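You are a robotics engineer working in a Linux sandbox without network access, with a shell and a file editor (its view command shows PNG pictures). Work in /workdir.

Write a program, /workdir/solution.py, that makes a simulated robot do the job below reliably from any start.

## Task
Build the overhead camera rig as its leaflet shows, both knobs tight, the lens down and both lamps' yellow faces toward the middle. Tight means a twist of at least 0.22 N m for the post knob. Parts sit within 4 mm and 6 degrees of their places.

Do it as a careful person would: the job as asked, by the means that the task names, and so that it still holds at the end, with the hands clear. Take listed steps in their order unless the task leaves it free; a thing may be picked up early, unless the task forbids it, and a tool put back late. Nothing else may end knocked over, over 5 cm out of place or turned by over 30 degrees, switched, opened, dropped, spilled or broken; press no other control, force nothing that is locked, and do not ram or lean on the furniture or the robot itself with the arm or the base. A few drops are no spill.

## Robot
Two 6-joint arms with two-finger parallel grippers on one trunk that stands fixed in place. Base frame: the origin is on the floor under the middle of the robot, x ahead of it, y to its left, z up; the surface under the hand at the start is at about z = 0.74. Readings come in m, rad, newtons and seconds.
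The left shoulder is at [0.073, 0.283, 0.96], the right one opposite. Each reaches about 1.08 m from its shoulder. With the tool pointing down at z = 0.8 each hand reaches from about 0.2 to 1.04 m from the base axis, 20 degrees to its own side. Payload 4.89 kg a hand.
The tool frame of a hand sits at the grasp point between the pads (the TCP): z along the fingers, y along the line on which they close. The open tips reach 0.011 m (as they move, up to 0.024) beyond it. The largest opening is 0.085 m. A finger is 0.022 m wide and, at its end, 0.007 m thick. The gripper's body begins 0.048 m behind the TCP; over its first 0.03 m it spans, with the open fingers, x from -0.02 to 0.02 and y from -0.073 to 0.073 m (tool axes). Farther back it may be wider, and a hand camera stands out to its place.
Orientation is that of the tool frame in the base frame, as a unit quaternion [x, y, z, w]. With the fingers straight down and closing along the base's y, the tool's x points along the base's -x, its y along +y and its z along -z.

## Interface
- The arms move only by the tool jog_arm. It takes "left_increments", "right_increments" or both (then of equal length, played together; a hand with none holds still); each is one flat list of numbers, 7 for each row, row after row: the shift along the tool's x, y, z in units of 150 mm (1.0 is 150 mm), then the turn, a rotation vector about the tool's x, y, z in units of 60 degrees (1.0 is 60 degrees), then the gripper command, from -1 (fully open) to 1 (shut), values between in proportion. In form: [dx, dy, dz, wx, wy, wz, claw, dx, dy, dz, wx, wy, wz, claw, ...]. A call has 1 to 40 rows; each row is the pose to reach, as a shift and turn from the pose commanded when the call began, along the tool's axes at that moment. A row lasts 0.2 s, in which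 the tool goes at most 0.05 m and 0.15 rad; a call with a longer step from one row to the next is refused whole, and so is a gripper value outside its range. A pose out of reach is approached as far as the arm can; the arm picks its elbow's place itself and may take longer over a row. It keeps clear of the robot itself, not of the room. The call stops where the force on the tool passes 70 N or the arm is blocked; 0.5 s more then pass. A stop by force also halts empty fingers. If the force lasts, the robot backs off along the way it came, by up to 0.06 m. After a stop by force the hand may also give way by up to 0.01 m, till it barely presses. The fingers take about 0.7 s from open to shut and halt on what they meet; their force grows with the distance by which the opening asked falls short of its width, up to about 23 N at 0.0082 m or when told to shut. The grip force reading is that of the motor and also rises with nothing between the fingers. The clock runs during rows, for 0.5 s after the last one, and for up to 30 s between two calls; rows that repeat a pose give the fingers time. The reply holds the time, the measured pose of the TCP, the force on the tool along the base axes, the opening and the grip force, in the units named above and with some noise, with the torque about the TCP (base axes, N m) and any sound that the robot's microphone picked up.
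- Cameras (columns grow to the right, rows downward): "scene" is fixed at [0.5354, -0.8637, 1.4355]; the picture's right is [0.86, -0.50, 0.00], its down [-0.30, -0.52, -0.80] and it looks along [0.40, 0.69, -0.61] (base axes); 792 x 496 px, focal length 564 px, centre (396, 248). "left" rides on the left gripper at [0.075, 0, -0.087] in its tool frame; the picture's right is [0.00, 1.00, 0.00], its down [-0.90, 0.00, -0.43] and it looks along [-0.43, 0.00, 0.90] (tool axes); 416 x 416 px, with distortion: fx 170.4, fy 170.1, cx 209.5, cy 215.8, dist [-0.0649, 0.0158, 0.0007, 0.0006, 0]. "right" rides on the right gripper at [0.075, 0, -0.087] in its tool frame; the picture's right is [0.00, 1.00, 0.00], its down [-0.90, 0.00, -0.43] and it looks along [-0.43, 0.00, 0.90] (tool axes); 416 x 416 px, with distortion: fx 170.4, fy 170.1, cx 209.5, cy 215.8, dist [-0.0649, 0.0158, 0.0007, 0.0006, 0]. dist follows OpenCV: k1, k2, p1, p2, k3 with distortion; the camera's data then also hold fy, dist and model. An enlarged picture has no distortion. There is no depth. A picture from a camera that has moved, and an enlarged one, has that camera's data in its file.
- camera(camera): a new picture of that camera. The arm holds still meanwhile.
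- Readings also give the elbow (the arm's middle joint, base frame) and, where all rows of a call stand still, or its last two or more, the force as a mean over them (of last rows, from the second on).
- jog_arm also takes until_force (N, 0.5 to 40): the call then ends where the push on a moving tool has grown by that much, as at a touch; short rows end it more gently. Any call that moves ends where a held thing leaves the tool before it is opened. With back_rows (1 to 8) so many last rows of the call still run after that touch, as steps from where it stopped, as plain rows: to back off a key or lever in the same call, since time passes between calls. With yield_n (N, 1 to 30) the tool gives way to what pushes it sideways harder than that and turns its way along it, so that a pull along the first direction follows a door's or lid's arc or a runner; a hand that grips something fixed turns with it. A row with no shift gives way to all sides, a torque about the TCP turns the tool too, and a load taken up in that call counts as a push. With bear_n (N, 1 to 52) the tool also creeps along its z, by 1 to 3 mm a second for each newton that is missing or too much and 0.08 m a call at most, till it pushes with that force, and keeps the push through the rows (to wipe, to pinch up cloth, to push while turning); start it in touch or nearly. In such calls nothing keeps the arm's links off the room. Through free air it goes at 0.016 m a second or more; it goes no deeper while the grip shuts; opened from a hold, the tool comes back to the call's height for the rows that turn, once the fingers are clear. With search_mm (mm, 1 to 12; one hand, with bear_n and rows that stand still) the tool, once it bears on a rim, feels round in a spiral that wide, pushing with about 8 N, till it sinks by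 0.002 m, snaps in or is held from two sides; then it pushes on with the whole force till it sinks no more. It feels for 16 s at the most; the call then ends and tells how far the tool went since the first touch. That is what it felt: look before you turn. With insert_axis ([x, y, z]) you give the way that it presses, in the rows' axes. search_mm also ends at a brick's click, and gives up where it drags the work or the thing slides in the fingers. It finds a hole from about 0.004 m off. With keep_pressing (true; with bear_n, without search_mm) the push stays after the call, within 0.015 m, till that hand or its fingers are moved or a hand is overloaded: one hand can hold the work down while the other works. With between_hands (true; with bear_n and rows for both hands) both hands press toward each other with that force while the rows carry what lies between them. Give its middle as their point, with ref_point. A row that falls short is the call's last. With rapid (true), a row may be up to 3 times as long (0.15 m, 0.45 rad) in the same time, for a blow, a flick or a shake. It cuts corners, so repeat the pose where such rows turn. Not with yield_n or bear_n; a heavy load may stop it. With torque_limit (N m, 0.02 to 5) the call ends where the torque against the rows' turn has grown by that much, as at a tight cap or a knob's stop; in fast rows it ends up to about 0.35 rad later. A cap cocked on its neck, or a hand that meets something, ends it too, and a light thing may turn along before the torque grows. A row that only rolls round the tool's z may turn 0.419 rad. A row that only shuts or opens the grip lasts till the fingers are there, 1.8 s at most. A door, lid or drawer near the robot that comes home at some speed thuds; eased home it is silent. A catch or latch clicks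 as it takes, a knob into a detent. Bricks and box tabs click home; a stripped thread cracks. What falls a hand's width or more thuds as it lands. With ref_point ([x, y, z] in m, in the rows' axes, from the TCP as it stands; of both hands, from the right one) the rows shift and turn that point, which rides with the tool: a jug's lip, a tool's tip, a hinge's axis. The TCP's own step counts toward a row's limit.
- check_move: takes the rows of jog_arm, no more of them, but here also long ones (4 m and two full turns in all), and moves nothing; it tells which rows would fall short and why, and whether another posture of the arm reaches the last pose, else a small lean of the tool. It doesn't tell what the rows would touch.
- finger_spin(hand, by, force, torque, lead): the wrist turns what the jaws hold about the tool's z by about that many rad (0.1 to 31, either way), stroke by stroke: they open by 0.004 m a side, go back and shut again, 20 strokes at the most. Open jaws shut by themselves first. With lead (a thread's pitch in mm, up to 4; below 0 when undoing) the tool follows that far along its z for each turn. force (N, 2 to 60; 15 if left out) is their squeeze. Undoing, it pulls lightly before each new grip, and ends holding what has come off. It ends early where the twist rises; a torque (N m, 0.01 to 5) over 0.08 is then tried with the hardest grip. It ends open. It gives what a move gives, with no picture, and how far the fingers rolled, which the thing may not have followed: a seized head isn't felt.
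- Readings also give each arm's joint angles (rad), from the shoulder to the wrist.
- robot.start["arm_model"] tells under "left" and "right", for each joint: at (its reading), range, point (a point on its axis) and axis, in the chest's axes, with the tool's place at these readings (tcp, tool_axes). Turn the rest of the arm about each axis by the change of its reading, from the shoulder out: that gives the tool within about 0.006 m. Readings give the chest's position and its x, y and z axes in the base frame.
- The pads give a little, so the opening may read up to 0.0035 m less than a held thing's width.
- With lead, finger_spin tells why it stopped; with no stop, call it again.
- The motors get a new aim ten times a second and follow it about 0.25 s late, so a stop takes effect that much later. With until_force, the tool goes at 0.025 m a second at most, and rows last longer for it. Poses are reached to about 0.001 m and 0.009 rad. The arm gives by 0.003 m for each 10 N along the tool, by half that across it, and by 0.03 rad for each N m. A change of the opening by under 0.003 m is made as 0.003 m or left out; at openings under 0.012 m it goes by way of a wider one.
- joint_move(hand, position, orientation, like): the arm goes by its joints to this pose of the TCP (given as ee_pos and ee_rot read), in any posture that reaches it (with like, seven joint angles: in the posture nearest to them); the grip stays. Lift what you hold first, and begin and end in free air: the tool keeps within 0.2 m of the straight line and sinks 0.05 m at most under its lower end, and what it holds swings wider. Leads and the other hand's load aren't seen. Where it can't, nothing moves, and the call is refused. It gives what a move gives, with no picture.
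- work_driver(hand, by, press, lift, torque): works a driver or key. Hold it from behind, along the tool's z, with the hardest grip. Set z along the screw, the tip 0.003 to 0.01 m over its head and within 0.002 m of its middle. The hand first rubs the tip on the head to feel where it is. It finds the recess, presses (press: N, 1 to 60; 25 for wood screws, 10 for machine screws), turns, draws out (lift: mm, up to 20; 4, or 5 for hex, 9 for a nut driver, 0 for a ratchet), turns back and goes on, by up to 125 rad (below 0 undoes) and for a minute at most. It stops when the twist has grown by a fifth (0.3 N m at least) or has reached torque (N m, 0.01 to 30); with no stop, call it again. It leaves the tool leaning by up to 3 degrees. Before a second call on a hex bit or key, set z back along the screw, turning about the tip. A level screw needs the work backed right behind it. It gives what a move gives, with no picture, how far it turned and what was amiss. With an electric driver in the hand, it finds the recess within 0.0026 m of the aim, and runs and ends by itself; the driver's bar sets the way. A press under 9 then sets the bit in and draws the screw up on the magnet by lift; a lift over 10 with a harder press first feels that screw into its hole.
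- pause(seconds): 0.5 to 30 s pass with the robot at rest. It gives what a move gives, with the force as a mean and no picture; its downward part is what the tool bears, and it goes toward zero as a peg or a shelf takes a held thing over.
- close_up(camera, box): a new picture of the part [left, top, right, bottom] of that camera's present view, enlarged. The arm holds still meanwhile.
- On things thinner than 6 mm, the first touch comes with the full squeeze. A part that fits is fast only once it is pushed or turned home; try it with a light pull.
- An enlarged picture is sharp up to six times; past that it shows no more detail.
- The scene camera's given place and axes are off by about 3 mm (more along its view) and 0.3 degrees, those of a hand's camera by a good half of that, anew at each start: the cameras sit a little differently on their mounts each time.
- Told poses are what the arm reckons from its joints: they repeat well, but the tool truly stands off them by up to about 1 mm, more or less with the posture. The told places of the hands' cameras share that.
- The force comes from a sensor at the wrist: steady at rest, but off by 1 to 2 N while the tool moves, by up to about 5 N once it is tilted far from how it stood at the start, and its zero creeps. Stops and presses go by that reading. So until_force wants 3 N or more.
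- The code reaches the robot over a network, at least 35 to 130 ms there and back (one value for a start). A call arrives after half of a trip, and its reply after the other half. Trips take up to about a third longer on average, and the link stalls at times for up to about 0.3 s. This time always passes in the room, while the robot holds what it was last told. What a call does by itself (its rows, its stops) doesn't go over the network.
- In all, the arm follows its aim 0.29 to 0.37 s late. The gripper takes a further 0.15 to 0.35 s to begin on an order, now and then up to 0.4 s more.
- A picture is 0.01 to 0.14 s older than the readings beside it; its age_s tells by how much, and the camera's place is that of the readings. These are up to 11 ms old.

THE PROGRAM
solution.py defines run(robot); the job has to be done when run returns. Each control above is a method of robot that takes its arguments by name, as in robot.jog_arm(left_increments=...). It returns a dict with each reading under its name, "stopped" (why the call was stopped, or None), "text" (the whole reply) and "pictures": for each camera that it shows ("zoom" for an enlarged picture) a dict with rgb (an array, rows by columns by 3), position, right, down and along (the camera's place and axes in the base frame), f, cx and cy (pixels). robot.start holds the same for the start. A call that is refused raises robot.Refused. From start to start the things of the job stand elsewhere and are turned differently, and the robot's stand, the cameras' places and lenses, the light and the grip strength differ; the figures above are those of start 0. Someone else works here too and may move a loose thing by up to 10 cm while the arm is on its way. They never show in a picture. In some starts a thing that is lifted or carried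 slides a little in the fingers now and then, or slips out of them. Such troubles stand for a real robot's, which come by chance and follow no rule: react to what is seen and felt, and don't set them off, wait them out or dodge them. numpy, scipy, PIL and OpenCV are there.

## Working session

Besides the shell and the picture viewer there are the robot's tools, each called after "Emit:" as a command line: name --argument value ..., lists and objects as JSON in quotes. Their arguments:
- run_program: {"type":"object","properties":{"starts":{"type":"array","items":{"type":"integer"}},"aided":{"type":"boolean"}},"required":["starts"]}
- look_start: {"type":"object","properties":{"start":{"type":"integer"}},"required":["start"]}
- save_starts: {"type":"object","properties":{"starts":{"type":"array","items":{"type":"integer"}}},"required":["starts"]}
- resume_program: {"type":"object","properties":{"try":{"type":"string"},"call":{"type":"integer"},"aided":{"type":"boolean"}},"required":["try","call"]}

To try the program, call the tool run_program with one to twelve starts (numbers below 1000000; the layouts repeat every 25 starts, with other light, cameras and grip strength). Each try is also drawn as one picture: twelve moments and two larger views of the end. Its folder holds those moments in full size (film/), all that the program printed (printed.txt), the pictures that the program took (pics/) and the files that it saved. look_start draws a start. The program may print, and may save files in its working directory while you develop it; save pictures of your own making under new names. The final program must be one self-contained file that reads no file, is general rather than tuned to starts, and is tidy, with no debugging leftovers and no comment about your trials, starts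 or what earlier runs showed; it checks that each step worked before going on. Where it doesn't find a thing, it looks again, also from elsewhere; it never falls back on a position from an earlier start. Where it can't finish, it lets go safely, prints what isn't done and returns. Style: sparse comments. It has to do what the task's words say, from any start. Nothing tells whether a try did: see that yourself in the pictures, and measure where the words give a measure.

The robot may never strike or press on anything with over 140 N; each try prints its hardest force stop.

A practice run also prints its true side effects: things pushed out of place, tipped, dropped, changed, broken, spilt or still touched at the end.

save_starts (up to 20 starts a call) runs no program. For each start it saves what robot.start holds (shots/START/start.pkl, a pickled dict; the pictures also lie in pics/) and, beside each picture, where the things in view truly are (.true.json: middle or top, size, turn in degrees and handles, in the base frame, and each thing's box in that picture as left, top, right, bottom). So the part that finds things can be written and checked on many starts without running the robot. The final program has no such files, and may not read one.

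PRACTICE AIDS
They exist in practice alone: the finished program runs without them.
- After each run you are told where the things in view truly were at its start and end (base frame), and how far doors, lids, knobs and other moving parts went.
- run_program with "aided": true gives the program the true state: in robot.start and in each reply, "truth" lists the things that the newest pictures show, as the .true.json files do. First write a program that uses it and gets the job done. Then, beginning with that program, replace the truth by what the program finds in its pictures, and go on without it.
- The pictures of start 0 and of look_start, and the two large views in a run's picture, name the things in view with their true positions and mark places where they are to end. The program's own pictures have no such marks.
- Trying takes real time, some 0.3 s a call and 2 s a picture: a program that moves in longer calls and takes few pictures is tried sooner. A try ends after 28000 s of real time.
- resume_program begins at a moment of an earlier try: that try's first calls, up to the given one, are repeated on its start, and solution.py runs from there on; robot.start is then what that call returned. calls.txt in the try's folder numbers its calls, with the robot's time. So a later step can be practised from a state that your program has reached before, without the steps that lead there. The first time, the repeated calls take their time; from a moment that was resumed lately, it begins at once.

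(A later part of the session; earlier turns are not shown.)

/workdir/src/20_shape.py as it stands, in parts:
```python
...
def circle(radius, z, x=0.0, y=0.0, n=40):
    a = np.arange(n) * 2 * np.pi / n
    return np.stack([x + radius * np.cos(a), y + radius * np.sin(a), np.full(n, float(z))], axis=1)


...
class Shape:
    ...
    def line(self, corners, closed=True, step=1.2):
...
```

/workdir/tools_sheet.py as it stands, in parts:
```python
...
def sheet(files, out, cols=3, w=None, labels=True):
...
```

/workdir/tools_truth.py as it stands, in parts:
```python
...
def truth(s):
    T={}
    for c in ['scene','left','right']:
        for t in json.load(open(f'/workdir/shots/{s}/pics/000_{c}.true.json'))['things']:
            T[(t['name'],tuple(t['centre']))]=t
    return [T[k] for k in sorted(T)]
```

```bash
cd /workdir && cat exp/core0.py exp/e4.py dev_dims.py tools_truth.py tools_vis.py tools_sheet.py
```

```text
import numpy as np, pickle, time
from scipy.spatial.transform import Rotation as Rot

def rz(a): return Rot.from_rotvec([0,0,a]).as_matrix()
def rv(v): return Rot.from_rotvec(v).as_matrix()
DOWN=np.diag([-1.,1.,-1.])
def pose(R,p):
    T=np.eye(4);T[:3,:3]=R;T[:3,3]=p;return T
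def inv(T): return pose(T[:3,:3].T,-T[:3,:3].T@T[:3,3])
def down(yaw=0,tilt=0):
    return rz(yaw)@rv([0,-tilt,0])@DOWN
CAM=np.array([0.075,0,-0.087]); ALONG=np.array([-0.4316,0,0.902])
class Bot:
    def __init__(s,robot):
        s.r=robot; s.last=robot.start; s.grip={'left':-1,'right':-1}; s.log=[]
    def T(s,h): return pose(Rot.from_quat(s.last[h+'_ee_rot']).as_matrix(),s.last[h+'_ee_pos'])
    def take(s,r,show=False):
        if 't' in r: s.last=r
        if show or r['stopped']: print('>>',r['text'])
        return r
    def rows(s,h,Ts,grip,step=0.045,turn=0.14):
        A=s.T(h);out=[]
        for B in Ts:
            w=Rot.from_matrix(A[:3,:3].T@B[:3,:3]).as_rotvec()
            n=max(1,int(np.ceil(max(np.linalg.norm(B[:3,3]-A[:3,3])/step,np.linalg.norm(w)/turn))))
            for k in range(1,n+1): out.append(pose(A[:3,:3]@rv(w*k/n),A[:3,3]+(B[:3,3]-A[:3,3])*k/n))
            A=B
        return out
    def move(s,h,Ts,grip=None,step=0.045,turn=0.14,hold=0,show=False,**kw):
        if isinstance(Ts,np.ndarray): Ts=[Ts]
        if grip is not None: s.grip[h]=grip
        rows=s.rows(h,Ts,grip,step,turn); rows+=rows[-1:]*hold
        ref=s.T(h)
        while rows:
            flat=[]
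            for T in rows[:40]:
                D=inv(ref)@T
                flat+=list(D[:3,3]/0.15)+list(Rot.from_matrix(D[:3,:3]).as_rotvec()/(np.pi/3))+[s.grip[h]]
            ref=rows[:40][-1];rows=rows[40:]
            r=s.take(s.r.jog_arm(**{h+'_increments':[float(x) for x in flat]},**kw),show)
            if r['stopped']: break
        return r
    def shift(s,h,d,**kw):
        T=s.T(h);T[:3,3]+=d;return s.move(h,T,**kw)
    def jaws(s,h,w,**kw):
        return s.move(h,s.T(h),grip=float(np.clip(1-2*w/0.085,-1,1)),**kw)
    def shot(s,cam,box=None,tag=''):
        r=s.r.close_up(camera=cam,box=[int(b) for b in box]) if box is not None else s.r.camera(camera=cam)
        p=dict(r['pictures']['zoom' if box is not None else cam]); p['cam']=cam;p['tag']=tag;p['box']=box
        p['T']={h:s.T(h) for h in('left','right')};p['truth']=r.get('truth');p['w']={h:s.last[h+'_grip_width'] for h in('left','right')}
        s.log.append(p);return p
    def save(s):
        pickle.dump(s.log,open('log.pkl','wb'))
def view_pose(target,dist,yaw,tilt,off=0.0):
    """tool pose so that the camera's ray (off: angle above the optical axis, away from the fingers) hits target at dist"""
    R=down(yaw,tilt)
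    d=R@rv([0,off,0])@ALONG
    return pose(R,np.array(target)-d*dist-R@CAM)
def things(robot,name): return [t for t in robot.start['truth'] if t['name']==name]
def run(robot):
    b=Bot(robot)
    def cam(x,y,tilt,yaw=0):
        R=down(np.radians(yaw),np.radians(tilt));return pose(R,np.array([x,y,1.15])-R@CAM)
    for h in('left','right'): b.shift(h,[0,0,1.09-b.T(h)[2,3]])
    b.move('right',cam(0.5,-0.55,10))
    for h,ys in(('left',(0.12,0.42)),('right',(-0.48,-0.18))):
        for x,y,tilt in((0.56,ys[0],15),(0.77,ys[0],15),(0.79,ys[1],15),(0.56,ys[1],15)) if h=='left' else ((0.56,ys[0],15),(0.79,ys[0],15),(0.77,ys[1],15),(0.56,ys[1],15)):
            T=cam(x,y,tilt);b.move(h,T,hold=3)
            print(h,np.round((b.T(h)[:3,3]-T[:3,3])*1000,1))
            for box in([4,10,212,218],[204,10,412,218],[4,130,212,338],[204,130,412,338]): b.shot(h,box,'survey')
            if x==0.56:
                b.shot(h,[110,185,310,385],'fingers')
        if h=='left': b.move(h,cam(0.42,0.6,10))
    b.save()
# offline: fit dimensions, object poses and camera corrections jointly
import numpy as np, pickle, sys
for f in ('10_geometry','20_shape','40_fit'): exec(open(f'/workdir/src/{f}.py').read())
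from scipy.optimize import least_squares
from scipy.spatial import cKDTree
def star(d,z,inset=0):
    a=np.arange(60)*2*np.pi/60; r=d['r0']+d['r1']*np.cos(5*a)+d['r2']*np.cos(10*a)-inset
    return np.stack([r*np.cos(a),r*np.sin(a),np.full(60,z)],1)
def m_base(d):
    s=Shape().soft_box(170,70,0,d['h'],d['r'])
    for k in (-1,1):
        s.box(d['so'],d['so'],d['h'],d['sh'],k*d['sx'],d['sy']).line(rectangle(d['si'],d['si'],d['sh'],k*d['sx'],d['sy']))
        s.prism(*[rectangle(w,w,z,k*d['px'],d['py']) for w,z in((d['pw'],d['h']),(d['pw'],d['p1']),(d['pt'],d['p2']))])
    s.line(circle(d['ri'],d['rh'],0,d['sy'])).line(circle(d['ro'],d['rh'],0,d['sy']))
    return s
def m_bar(d):
    s=Shape().box(168,d['w'],0,d['h']).line(circle(d['rc'],d['h']))
    for k in (-1,1):
        s.line(circle(d['rh'],d['h'],k*d['hx']))
        s.lathe([(d['pr'],d['h']),(d['pr'],d['ph']-2),(d['pt'],d['ph'])],k*d['px'],n=16).line(circle(d['pt'],d['ph'],k*d['px']))
    s.lathe([(d['mr'],d['h']),(d['mr'],d['mh']-2),(d['mt'],d['mh'])],d['mx'],n=16).line(circle(d['mt'],d['mh'],d['mx']))
    return s
def m_lamp(d):
    s=Shape().soft_box(d['x'],d['y'],d['z0'],d['z1'],d['r']).box(d['f'],d['f'],0,d['z0'])
    for hx,z0,z1 in((d['ax'],d['a0'],d['a1']),(d['bx'],d['b0'],d['b1'])):
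        s.line([[hx,-d['dy'],z0],[hx,-d['dy'],z1],[-hx,-d['dy'],z1],[-hx,-d['dy'],z0]])
    return s
def m_hood(d): return Shape().box(d['x'],d['y'],0,d['z'])
def m_post(d):
    return Shape().prism(rectangle(d['c'],d['c'],0),rectangle(d['w'],d['w'],d['ch']),rectangle(d['w'],d['w'],d['l'])).lathe([(d['sr'],d['l']),(d['sr'],d['t']-1.5),(d['sr']-1.3,d['t'])],n=16)
def m_cradle(d):
    s=Shape().box(d['x'],d['y'],0,d['h']).line(circle(d['rc'],d['h']))
    for k in(-1,1): s.box(d['ww'],d['y'],d['h'],d['wh'],k*d['wx']).line(circle(d['rh'],d['h'],k*d['hx']))
    return s
def m_camera(d):
    s=Shape().soft_box(d['x'],d['y'],d['z0'],d['z1'],d['r']).lathe([(d['l'],0),(d['l'],d['z0'])])
    return s.line(rectangle(d['sw'],d['sh'],d['z1']+.1,d['sx'])).line(circle(d['wr'],d['z1']+.1,d['wx'],d['wy'])).line(circle(d['rr'],d['z1']+.1,d['wx'],d['ry']))
def m_mic(d):
    return Shape().lathe([(d['r'],0),(d['r'],d['h'])]).lathe([(d['s'],d['h']),(d['s'],d['c']),(d['t'],d['z'])]).line(circle(d['t'],d['z'])).line(circle(d['s'],d['h']))
def m_wind(d):
    return Shape().lathe([(d['r'],0)]+[(d['r']*np.cos(a)**d['e'],d['h']+(d['z']-d['h'])*np.sin(a)) for a in np.linspace(0,1.45,7)])
def m_dish(d):
    return Shape().lathe([(d['f'],0),(d['f'],d['fh']),(d['m'],15),(d['r'],d['z']-1),(d['r']-.5,d['z'])],n=48).line(circle(d['i'],d['z']))
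def m_knob(d):
    s=Shape().lathe([(d['hr'],0),(d['hr'],d['z0'])]).line(star(d,d['z']-.4)).line(star(d,d['z0']))
    s.prism(star(d,d['z0'],1.5),star(d,d['z']-.5,1.5),edges=False)
    return s
D=dict(base=dict(h=10,r=2,so=15.5,si=10.5,sh=40,sx=150,sy=20,px=105,py=-35,pw=6,pt=4.2,p1=21,p2=24,ri=30,ro=33,rh=13),
 bar=dict(w=25,h=10,rc=18.5,rh=5,hx=150,pr=3,ph=22,pt=2,px=62,mr=5,mh=28,mt=4,mx=100),
 lamp=dict(x=25,y=12.5,z0=18,z1=82,r=3,f=12,ax=22,a0=52,a1=76,bx=20,b0=28,b1=40,dy=13),
 hood=dict(x=29,y=17,z=33),post=dict(c=8,w=10,ch=3,l=172,t=192,sr=4),
 cradle=dict(x=70,y=25,h=8,rc=18.5,ww=2.5,wh=20,wx=51,rh=3.8,hx=62),
 camera=dict(x=47,y=28,z0=20,z1=52,r=3,l=16,sw=31,sh=23,sx=-11,wr=8.5,wx=33,wy=-10,rr=4,ry=14),
 mic=dict(r=12.7,h=20,s=9,c=62,t=7,z=66),wind=dict(r=18,h=28,z=42,e=1),dish=dict(f=28,fh=5,m=38,r=44,z=31,i=41),
 knob=dict(r0=17.5,r1=2,r2=0,z=21,z0=12,hr=10))
M={k:globals()['m_'+k] for k in D}
def draw(view,shape,T,scale=2,others=()):
    im=cv2.resize((255*(view.rgb/255.)**0.7).astype(np.uint8),None,fx=scale,fy=scale,interpolation=cv2.INTER_CUBIC)
    P,t=visible_edges(shape,T,view,others)
    if len(P)==0: return im
    uv,n=project_edges(view,T,P,t);o,w=match_edges(view,uv,n,1.0)
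    for (u,v),ww in zip((uv+.5)*scale-.5,w): cv2.circle(im,(int(round(u*8)),int(round(v*8))),8,(0,255,0) if ww>.4 else (255,0,255),-1,cv2.LINE_AA,3)
    return im
def joint(objs,views,corr,spreads=(5,4,3,2,1.5,1,1)):
    """objs: name->(T, view idx list); corr: cam->6vec; every view has a small error of its own"""
    ve={i:np.zeros(6) for o in objs.values() for i in o[1]}
    def setv(i): views[i].T=views[i].told@twist(corr[views[i].camera])@twist(ve[i])
    for sp in spreads:
        idx={};n=0
        for c in corr: idx['c',c]=n;n+=6
        for i in ve: idx['v',i]=n;n+=6
        for k in objs: idx['o',k]=n;n+=6; idx['d',k]=n;n+=len(D[k])
        A=np.zeros((n,n));b=np.zeros(n)
        def prior(o,sig,val):
            s=1/np.asarray(sig,float)**2;r=np.arange(o,o+len(s));A[r,r]+=s;b[r]-=s*val
        for c in corr: prior(idx['c',c],[2e-3]*3+[3e-3]*3,corr[c])
        for i in ve: prior(idx['v',i],[2e-4]*3+[5e-4]*3,ve[i]);setv(i)
        for k,(T,vi) in objs.items():
            fr=pose(None,T[:3,3])
            prior(idx['o',k],[.01,.01,1e-6,1e-6,1e-6,.1],np.zeros(6)); prior(idx['d',k],[0.03 if p=='e' else 0.7 for p in D[k]],np.zeros(len(D[k])))
            s=M[k](D[k]);alt=[M[k]({**D[k],p:D[k][p]+(.002 if p=='e' else .02)}) for p in D[k]]
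            for i in vi:
                v=views[i];P,t=visible_edges(s,T,v,most=900)
                if len(P)<5: continue
                uv,nn=project_edges(v,T,P,t);o,w=match_edges(v,uv,nn,sp)
                J=np.zeros((len(P),n));W=apply(T,P)
                J[:,idx['o',k]:idx['o',k]+6]=edge_jacobian(v,W,nn,fr)
                Jc=-edge_jacobian(v,W,nn,v.T);J[:,idx['c',v.camera]:idx['c',v.camera]+6]=Jc;J[:,idx['v',i]:idx['v',i]+6]=Jc
                eye=apply(inverse(T),v.eye)
                for j,(p,a) in enumerate(zip(D[k],alt)):
                    P2,t2=a.edges(eye);q=cKDTree(np.hstack([P2,np.abs(t2)*2e-3])).query(np.hstack([P,np.abs(t)*2e-3]))[1]
                    P3=P2[q]+t2[q]*np.sum((P-P2[q])*t2[q],1)[:,None]
                    g=np.sum((v.project(apply(T,P3))-uv)*nn,1)/(.002 if p=='e' else .02)
                    J[:,idx['d',k]+j]=np.where(np.abs(g)<(60 if p=='e' else 12),g,0)
                A+=.5*J.T@(J*w[:,None]);b+=.5*J.T@(o*w)
        x=np.linalg.solve(A,b)
        for c in corr: corr[c]=corr[c]+x[idx['c',c]:idx['c',c]+6]
        for i in ve: ve[i]=ve[i]+x[idx['v',i]:idx['v',i]+6]
        for k,(T,vi) in objs.items():
            fr=pose(None,T[:3,3]);objs[k]=(fr@twist(x[idx['o',k]:idx['o',k]+6])@inverse(fr)@T,vi)
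            for j,p in enumerate(D[k]): D[k][p]+=x[idx['d',k]+j]
    for i in ve: setv(i)
    return ve
if __name__=='__main__':
    L=pickle.load(open('runs/003_start0/log.pkl','rb'))
    views=[View(p,p['cam']) for p in L]
    def F(x,y,a): return flat(x,y,.74,a*DEG)
    lying=flat(.822,.334,.75,-1*DEG)@pose(rot(Y*np.pi/2))@pose(None,(0,0,-.096))
    objs=dict(base=(F(.876,-.072,-85),range(42,48)),bar=(F(.734,-.086,-91),range(36,42)),lamp=(F(.773,.418,-16),range(6,10)),hood=(F(.778,.182,-72),range(10,13)),
      post=(lying,range(13,19)),cradle=(F(.806,-.387,-137),range(19,22)),camera=(F(.671,-.353,-86),range(22,26)),mic=(F(.662,-.257,0),range(26,29)),
      wind=(F(.851,-.515,0),range(29,32)),dish=(F(1.042,-.393,0),[32,33]),knob=(F(1.044,-.184,-145),[34,35]))
    for k,(T,vi) in objs.items():
        f=fit_edges(M[k](D[k]),T,[views[i] for i in vi],pose(None,T[:3,3]),[.005,.005,0,0,0,.65 if k=='knob' else 0],[.01,.01,.002,1e-5,1e-5,1 if k=='knob' else .02])
        T=f.T.copy();T[2,3]=objs[k][0][2,3];objs[k]=(T,vi);print(k,round(f.score,2),f.count,np.round(f.T[:3,3],4))
    corr={'left':np.zeros(6),'right':np.zeros(6)}
    ve=joint(objs,views,corr,(8,6,5,4,3,2,1.5,1,1))
    print({c:np.round(v*1000,2) for c,v in corr.items()}, np.round(np.std(list(ve.values()),0)*1000,2))
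    for k in D: print(k,np.round(objs[k][0][:3,3],4),round(yaw_of(objs[k][0])/DEG,1),{p:round(float(v),1) for p,v in D[k].items()})
    from tools_sheet import sheet
    sel=dict(base=[43,44,47],bar=[37],lamp=[8,9],hood=[11],post=[16,18],cradle=[21],camera=[24,25],mic=[27],wind=[30],dish=[33],knob=[35])
    sheet([draw(views[i],M[k](D[k]),objs[k][0]) for k in sel for i in sel[k]],'pics/a.png',4,500)
    pickle.dump((D,objs,corr),open('dims.pkl','wb'))
import pickle, json, os
def truth(s):
    T={}
    for c in ['scene','left','right']:
        for t in json.load(open(f'/workdir/shots/{s}/pics/000_{c}.true.json'))['things']:
            T[(t['name'],tuple(t['centre']))]=t
    return [T[k] for k in sorted(T)]
import numpy as np, cv2, pickle
def proj(p,P):
    d=np.asarray(P,float)-p['position']
    z=d@p['along'];x=d@p['right']/z;y=d@p['down']/z
    if 'dist' in p and p['dist'] is not None:
        k1,k2,p1,p2,k3=p['dist'];r=x*x+y*y;g=1+k1*r+k2*r*r+k3*r**3
        x,y=x*g+2*p1*x*y+p2*(r+2*x*x),y*g+p1*(r+2*y*y)+2*p2*x*y
    return np.stack([p['f']*x+p['cx'],p.get('fy',p['f'])*y+p['cy']],-1)
def ortho(p,c,yaw,z,hx,hy,res=0.0002,grid=True,ax=None):
    xs=np.arange(-hx,hx,res);ys=np.arange(hy,-hy,-res)
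    X,Y=np.meshgrid(xs,ys)
    u=np.array([np.cos(yaw),np.sin(yaw),0]);v=np.array([-u[1],u[0],0])
    o=np.array([c[0],c[1],z])
    if ax is not None: o,u,v=ax
    P=o+X[...,None]*u+Y[...,None]*v
    uv=proj(p,P).astype(np.float32)
    im=cv2.remap(p['rgb'],uv[...,0],uv[...,1],cv2.INTER_CUBIC)
    if grid:
        ov=im.copy()
        for k in range(-30,31):
            x=int(round((k*0.01+hx)/res));y=int(round((hy-k*0.01)/res))
            col=(0,255,0) if k%5==0 else (0,255,255)
            cv2.line(ov,(x,0),(x,im.shape[0]),col);cv2.line(ov,(0,y),(im.shape[1],y),col)
        im=cv2.addWeighted(im,.75,ov,.25,0)
    return im
import sys, numpy as np
from PIL import Image, ImageDraw
def sheet(files, out, cols=3, w=None, labels=True):
    ims=[Image.open(f).convert('RGB') if isinstance(f,str) else Image.fromarray(f) for f in files]
    if w: ims=[i.resize((w,int(i.height*w/i.width)),Image.LANCZOS) for i in ims]
    W=max(i.width for i in ims);H=max(i.height for i in ims)
    rows=(len(ims)+cols-1)//cols
    S=Image.new('RGB',(W*cols,H*rows))
    d=ImageDraw.Draw(S)
    for k,i in enumerate(ims):
        S.paste(i,((k%cols)*W,(k//cols)*H))
        if labels and isinstance(files[k],str): d.text(((k%cols)*W+3,(k//cols)*H+3),files[k][-30:],fill=(0,255,0))
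    S.save(out)
if __name__=='__main__':
    sheet(sys.argv[4:],sys.argv[1],int(sys.argv[2]),int(sys.argv[3]) or None)
```

View /workdir/start0/pics/000_scene.png

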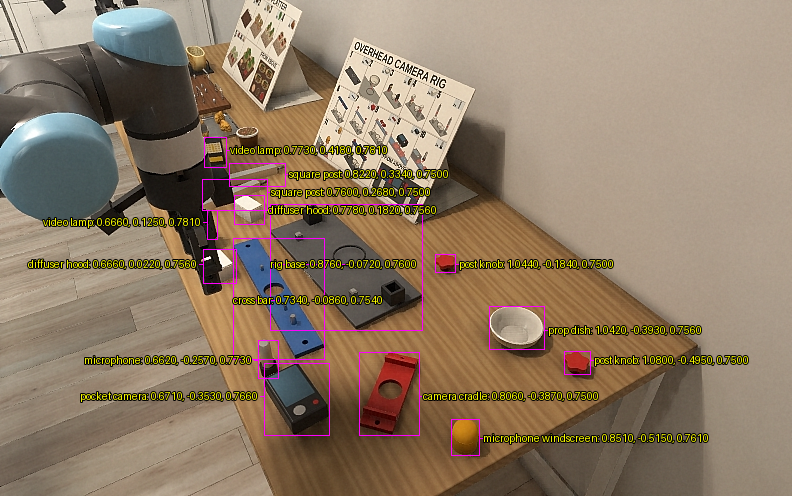

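```bash
cd /workdir && cat > tools_map.py <<'EOF'
import numpy as np, cv2, sys
from tools_truth import truth
from tools_sheet import sheet
ims=[]
for s in range(12):
    im=np.full((440,640,3),255,np.uint8)
    def px(x,y): return (int((0.62-y)*500),int((1.36-x)*500))
    for t in truth(s):
        c=t['centre'];sz=t.get('size',[.02,.02,.02]);a=np.radians(t.get('yaw',t.get('turn',0)) or 0)
        if s==0: print(t)
        u=np.array([np.cos(a),np.sin(a)]);v=np.array([-u[1],u[0]])
        P=[px(*(np.array(c[:2])+i*u*sz[0]/2+j*v*sz[1]/2)) for i,j in((1,1),(-1,1),(-1,-1),(1,-1))]
        cv2.polylines(im,[np.array(P)],True,(0,0,0))
        cv2.putText(im,t['name'][:5],px(*c[:2]),0,.35,(200,0,0))
    for y in(-.42,.42): cv2.circle(im,px(.06,y),int(.888*500),(0,160,0))
    cv2.line(im,px(.6,-.6),px(.6,.6),(0,0,255))
    cv2.putText(im,str(s),(5,20),0,.7,(0,0,0))
    ims.append(im)
sheet(ims,'pics/a.png',3,None)
EOF
python3 tools_map.py | cut -c1-260
```

```text
{'name': 'camera cradle', 'centre': [0.806, -0.387, 0.75], 'size': [0.14, 0.05, 0.02], 'yaw': -137.0, 'tilt': 0, 'foot_top_z': [0.74, 0.76], 'box': [132, 235, 189, 280]}
{'name': 'chili relish pot', 'centre': [0.677, 0.51, 0.758], 'size': [0.057, 0.057, 0.037], 'yaw': -90.0, 'tilt': 0, 'foot_top_z': [0.74, 0.777]}
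{'name': 'cross bar', 'centre': [0.734, -0.086, 0.754], 'size': [0.336, 0.05, 0.028], 'yaw': -91.0, 'tilt': 0, 'foot_top_z': [0.74, 0.768], 'box': [216, 223, 364, 245]}
{'name': 'diffuser hood', 'centre': [0.666, 0.022, 0.756], 'size': [0.058, 0.034, 0.033], 'yaw': -81.0, 'tilt': 0, 'foot_top_z': [0.74, 0.773], 'box': [328, 197, 369, 222]}
{'name': 'diffuser hood', 'centre': [0.778, 0.182, 0.756], 'size': [0.058, 0.034, 0.033], 'yaw': -72.0, 'tilt': 0, 'foot_top_z': [0.74, 0.773], 'box': [376, 239, 415, 264]}
{'name': 'microphone', 'centre': [0.662, -0.257, 0.773], 'size': [0.026, 0.025, 0.066], 'yaw': 29.0, 'tilt': 0, 'foot_top_z': [0.74, 0.806], 'box': [209, 199, 222, 222]}
{'name': 'microphone windscreen', 'centre': [0.851, -0.515, 0.761], 'size': [0.036, 0.036, 0.042], 'yaw': -100.0, 'tilt': 0, 'foot_top_z': [0.74, 0.782], 'box': [104, 266, 116, 283]}
{'name': 'pocket camera', 'centre': [0.671, -0.353, 0.766], 'size': [0.094, 0.056, 0.052], 'yaw': -86.0, 'tilt': 0, 'foot_top_z': [0.74, 0.792], 'box': [137, 199, 193, 234]}
{'name': 'post knob', 'centre': [1.044, -0.184, 0.75], 'size': [0.038, 0.037, 0.021], 'yaw': -145.0, 'tilt': 0, 'foot_top_z': [0.74, 0.761], 'box': [231, 316, 244, 328]}
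{'name': 'post knob', 'centre': [1.08, -0.495, 0.75], 'size': [0.038, 0.037, 0.021], 'yaw': 119.0, 'tilt': 0, 'foot_top_z': [0.74, 0.761], 'box': [134, 322, 145, 334]}
{'name': 'prop dish', 'centre': [1.042, -0.393, 0.756], 'size': [0.088, 0.088, 0.031], 'yaw': 117.0, 'tilt': 0, 'foot_top_z': [0.74, 0.771], 'box': [154, 312, 184, 335]}
{'name': 'rig base', 'centre': [0.876, -0.072, 0.76], 'size': [0.34, 0.14, 0.04], 'yaw': -85.0, 'tilt': 0, 'foot_top_z': [0.74, 0.78], 'box': [218, 253, 355, 304]}
{'name': 'square post', 'centre': [0.76, 0.268, 0.75], 'size': [0.02, 0.02, 0.192], 'yaw': -78.0, 'tilt': 90, 'foot_top_z': [0.74, 0.76], 'box': [410, 229, 427, 273]}
{'name': 'square post', 'centre': [0.822, 0.334, 0.75], 'size': [0.02, 0.02, 0.192], 'yaw': -91.0, 'tilt': 90, 'foot_top_z': [0.74, 0.76], 'box': [416, 269, 427, 290]}
{'name': 'video lamp', 'centre': [0.666, 0.125, 0.781], 'size': [0.05, 0.026, 0.082], 'yaw': 129.0, 'tilt': 0, 'foot_top_z': [0.74, 0.822], 'box': [379, 198, 427, 235]}
{'name': 'video lamp', 'centre': [0.773, 0.418, 0.781], 'size': [0.05, 0.026, 0.082], 'yaw': -16.0, 'tilt': 0, 'foot_top_z': [0.74, 0.822]}
```

View /workdir/pics/a.png

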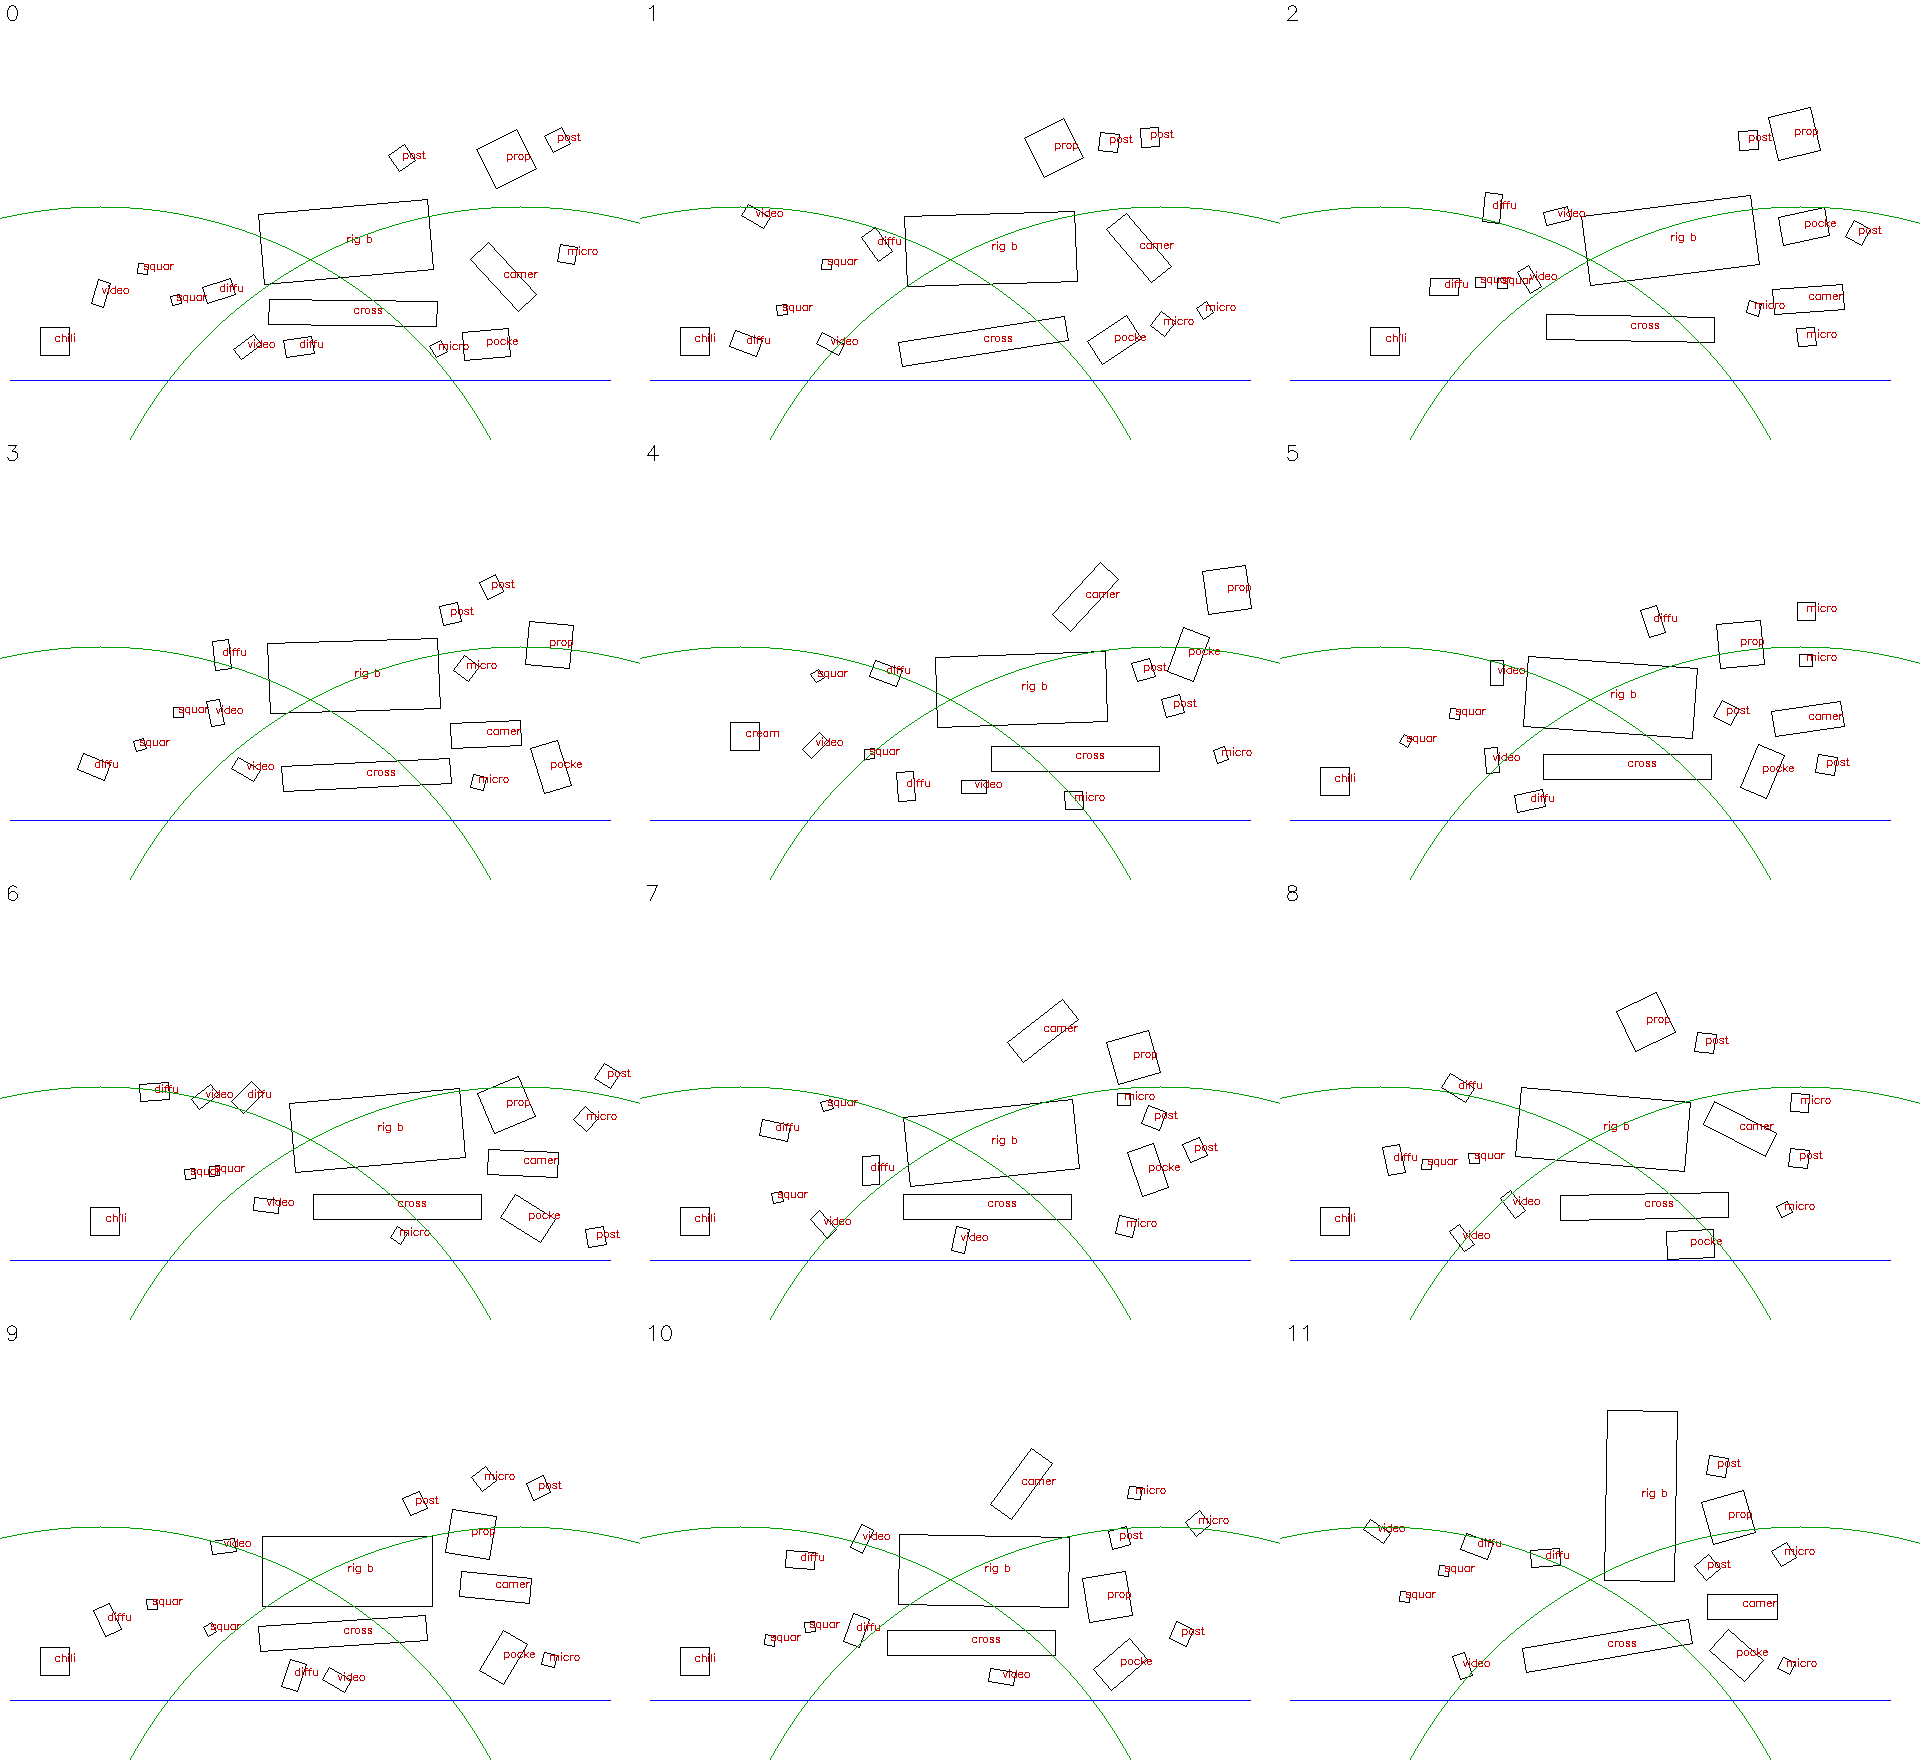

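```bash
cd /workdir && ls runs/002_start0/pics runs/003_start0/pics | head -80; cat runs/005_start0/printed.txt | head -40; cat exp/e3.py
```

```text
runs/002_start0/pics:
000_left.json
000_left.png
000_right.json
000_right.png
000_scene.json
000_scene.png
001_zoom.json
001_zoom.png
002_zoom.json
002_zoom.png
003_zoom.json
003_zoom.png
004_zoom.json
004_zoom.png
005_zoom.json
005_zoom.png
006_zoom.json
006_zoom.png
007_zoom.json
007_zoom.png
008_zoom.json
008_zoom.png
009_zoom.json
009_zoom.png

runs/003_start0/pics:
000_left.json
000_left.png
000_right.json
000_right.png
000_scene.json
000_scene.png
003_left.json
003_left.png
004_zoom.json
004_zoom.png
005_zoom.json
005_zoom.png
006_zoom.json
006_zoom.png
007_zoom.json
007_zoom.png
008_zoom.json
008_zoom.png
012_zoom.json
012_zoom.png
014_zoom.json
014_zoom.png
017_zoom.json
017_zoom.png
019_zoom.json
019_zoom.png
022_zoom.json
022_zoom.png
024_zoom.json
024_zoom.png
027_zoom.json
027_zoom.png
029_zoom.json
029_zoom.png
032_zoom.json
032_zoom.png
034_zoom.json
034_zoom.png
036_zoom.json
036_zoom.png
039_zoom.json
039_zoom.png
041_zoom.json
041_zoom.png
045_zoom.json
045_zoom.png
047_zoom.json
047_zoom.png
050_zoom.json
050_zoom.png
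052_zoom.json
052_zoom.png
055_zoom.json
big            [0.  0.5 0.5] [-5.  3.  5.] 1.5
same           [-0.1  0.5  0.4] [-4.  1. -3.] 2.9
down10         [0.  0.3 0. ] [-4.  1. -3.] 4.0
down10         [0.2 0.1 0.1] [-4.  1. -3.] 5.2
down10         [0.1 0.4 0. ] [-4.  1. -3.] 6.3
down30slow     [0.5 0.2 0.1] [-4.  1. -3.] 9.4
x.4            [0.1 0.2 0.2] [-4.  1. -3.] 10.6
x.4            [-0.3  0.2  0.2] [-4.  1. -3.] 11.7
x.4            [ 0.1 -0.5  0.2] [-4.  1. -3.] 12.8
x.4            [-0.3 -0.4  0.3] [-4.  1. -3.] 14.0
yaw3           [-0.3 -0.4  0.2] [-4.  1.  4.] 15.1
yaw3           [-0.3 -0.4  0.2] [-4.  1.  1.] 16.3
yaw3           [-0.3 -0.4  0.2] [-4.  1. -2.] 17.4
yaw3           [-0.4 -0.4  0.2] [-4. -1.  3.] 18.5
yaw3           [-0.3 -0.4  0.2] [-4. -1.  0.] 19.7
pitch3         [-0.3 -0.4  0.2] [-4. -4.  0.] 20.8
pitch3         [-0.3 -0.4  0.2] [-0.  2.  0.] 21.9
pitch3         [-0.3 -0.5  0.3] [-0. -1.  0.] 23.1
pitch3         [-0.3 -0.5  0.2] [-0. -4.  0.] 24.2
big            [-0.1  0.1  0. ] [-4. -0.  2.] 25.8
same           [0.2 0.  0. ] [-2.  2.  2.] 27.1
down10         [ 0.3  0.  -0.2] [-2.  2.  2.] 28.2
down10         [ 0.4 -0.2  0. ] [-2.  2.  2.] 29.4
down10         [ 0.5 -0.2  0. ] [-2.  2.  2.] 30.5
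down30slow     [ 0.6 -0.2 -0.3] [-2.  2.  2.] 33.6
x.4            [ 0.1 -0.1 -0.3] [-2.  2.  2.] 34.8
x.4            [-0.3 -0.2 -0.3] [-2.  2.  2.] 35.9
x.4            [ 0.2 -0.1 -0.5] [-2.  2.  2.] 37.1
x.4            [-0.2 -0.1 -0.4] [-2.  2.  2.] 38.3
yaw3           [-0.2 -0.1 -0.4] [-2.  2. -1.] 39.4
yaw3           [-0.2 -0.1 -0.5] [-2.  2. -4.] 40.5
yaw3           [-0.2 -0.1 -0.4] [-3.  2.  1.] 41.7
yaw3           [-0.2 -0.1 -0.4] [-3.  2. -2.] 42.8
yaw3           [-0.2 -0.1 -0.4] [-3.  2. -5.] 44.0
pitch3         [-0.2 -0.1 -0.4] [-3. -1. -5.] 45.1
pitch3         [-0.2 -0.1 -0.4] [-3. -4. -5.] 46.2
pitch3         [-0.3 -0.1 -0.4] [ 1. -1.  1.] 47.4
pitch3         [-0.3 -0.1 -0.4] [ 1. -4.  1.] 48.5
big            [ 0.  -0.4 -0.2] [-2.  1. -0.] 50.1
same           [ 0.  -0.6 -0.1] [-1.  1. -2.] 51.4
class B2(Bot):
    def __init__(s,robot):
        Bot.__init__(s,robot); s.cmd={h:Bot.T(s,h) for h in('left','right')}
    def T(s,h): return s.cmd[h].copy()
    def M(s,h): return Bot.T(s,h)
    def move(s,h,T,**kw):
        r=Bot.move(s,h,T,**kw); s.cmd[h]=(T if isinstance(T,np.ndarray) else T[-1]).copy(); return r
    def err(s,h,tag):
        print(tag.ljust(14),np.round((s.M(h)[:3,3]-s.cmd[h][:3,3])*1000,1),np.round(Rot.from_matrix(s.M(h)[:3,:3]@s.cmd[h][:3,:3].T).as_rotvec()*1000), s.last['t'])
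def run(robot):
    b=B2(robot);h='right'
    for k in range(3):
        T=pose(down(0.5*k-.5,0.1*k),[0.7,-0.3+0.05*k,0.95])
        b.move(h,T);b.err(h,'big')
        b.move(h,T,hold=2);b.err(h,'same')
        for j in range(3): b.shift(h,[0,0,-0.01],hold=1);b.err(h,'down10')
        b.shift(h,[0,0,-0.03],step=0.003,hold=1);b.err(h,'down30slow')
        for j in range(4): b.shift(h,[0.0004,0,0],hold=1);b.err(h,'x.4')
        for j in range(5):
            T=b.T(h);T[:3,:3]=rz(0.003)@T[:3,:3];b.move(h,T,hold=1);b.err(h,'yaw3')
        for j in range(4):
            T=b.T(h);T[:3,:3]=rv([0,0.003,0])@T[:3,:3];b.move(h,T,hold=1);b.err(h,'pitch3')
    b=Bot(robot);b.last=robot.pause(seconds=0.5)
    b.jaws('right',0.06)
    a=np.radians(-85.3)
    B=pose(rz(a),[0.876,-0.071,0.74]);s=(B@[0.15,0.02,0.03,1])[:3]
    G=pose(down(a+np.pi/2),s+[0,0,0.007])
    up=G.copy();up[2,3]+=0.1
    b.move('right',up,hold=2);b.move('right',G,hold=2,step=0.02)
    b.jaws('right',0,hold=3)
    for dd in ([0,-0.02,0],[0,0.05,0],[0,0.04,0]):
        b.shift('right',dd,step=0.008,hold=2);print(b.last['right_ft_force'],b.last['right_ft_torque'])
    b.jaws('right',0.06,hold=3);b.shift('right',[0,0,0.1]);b.shift('right',[-.2,-.2,0.1])
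```

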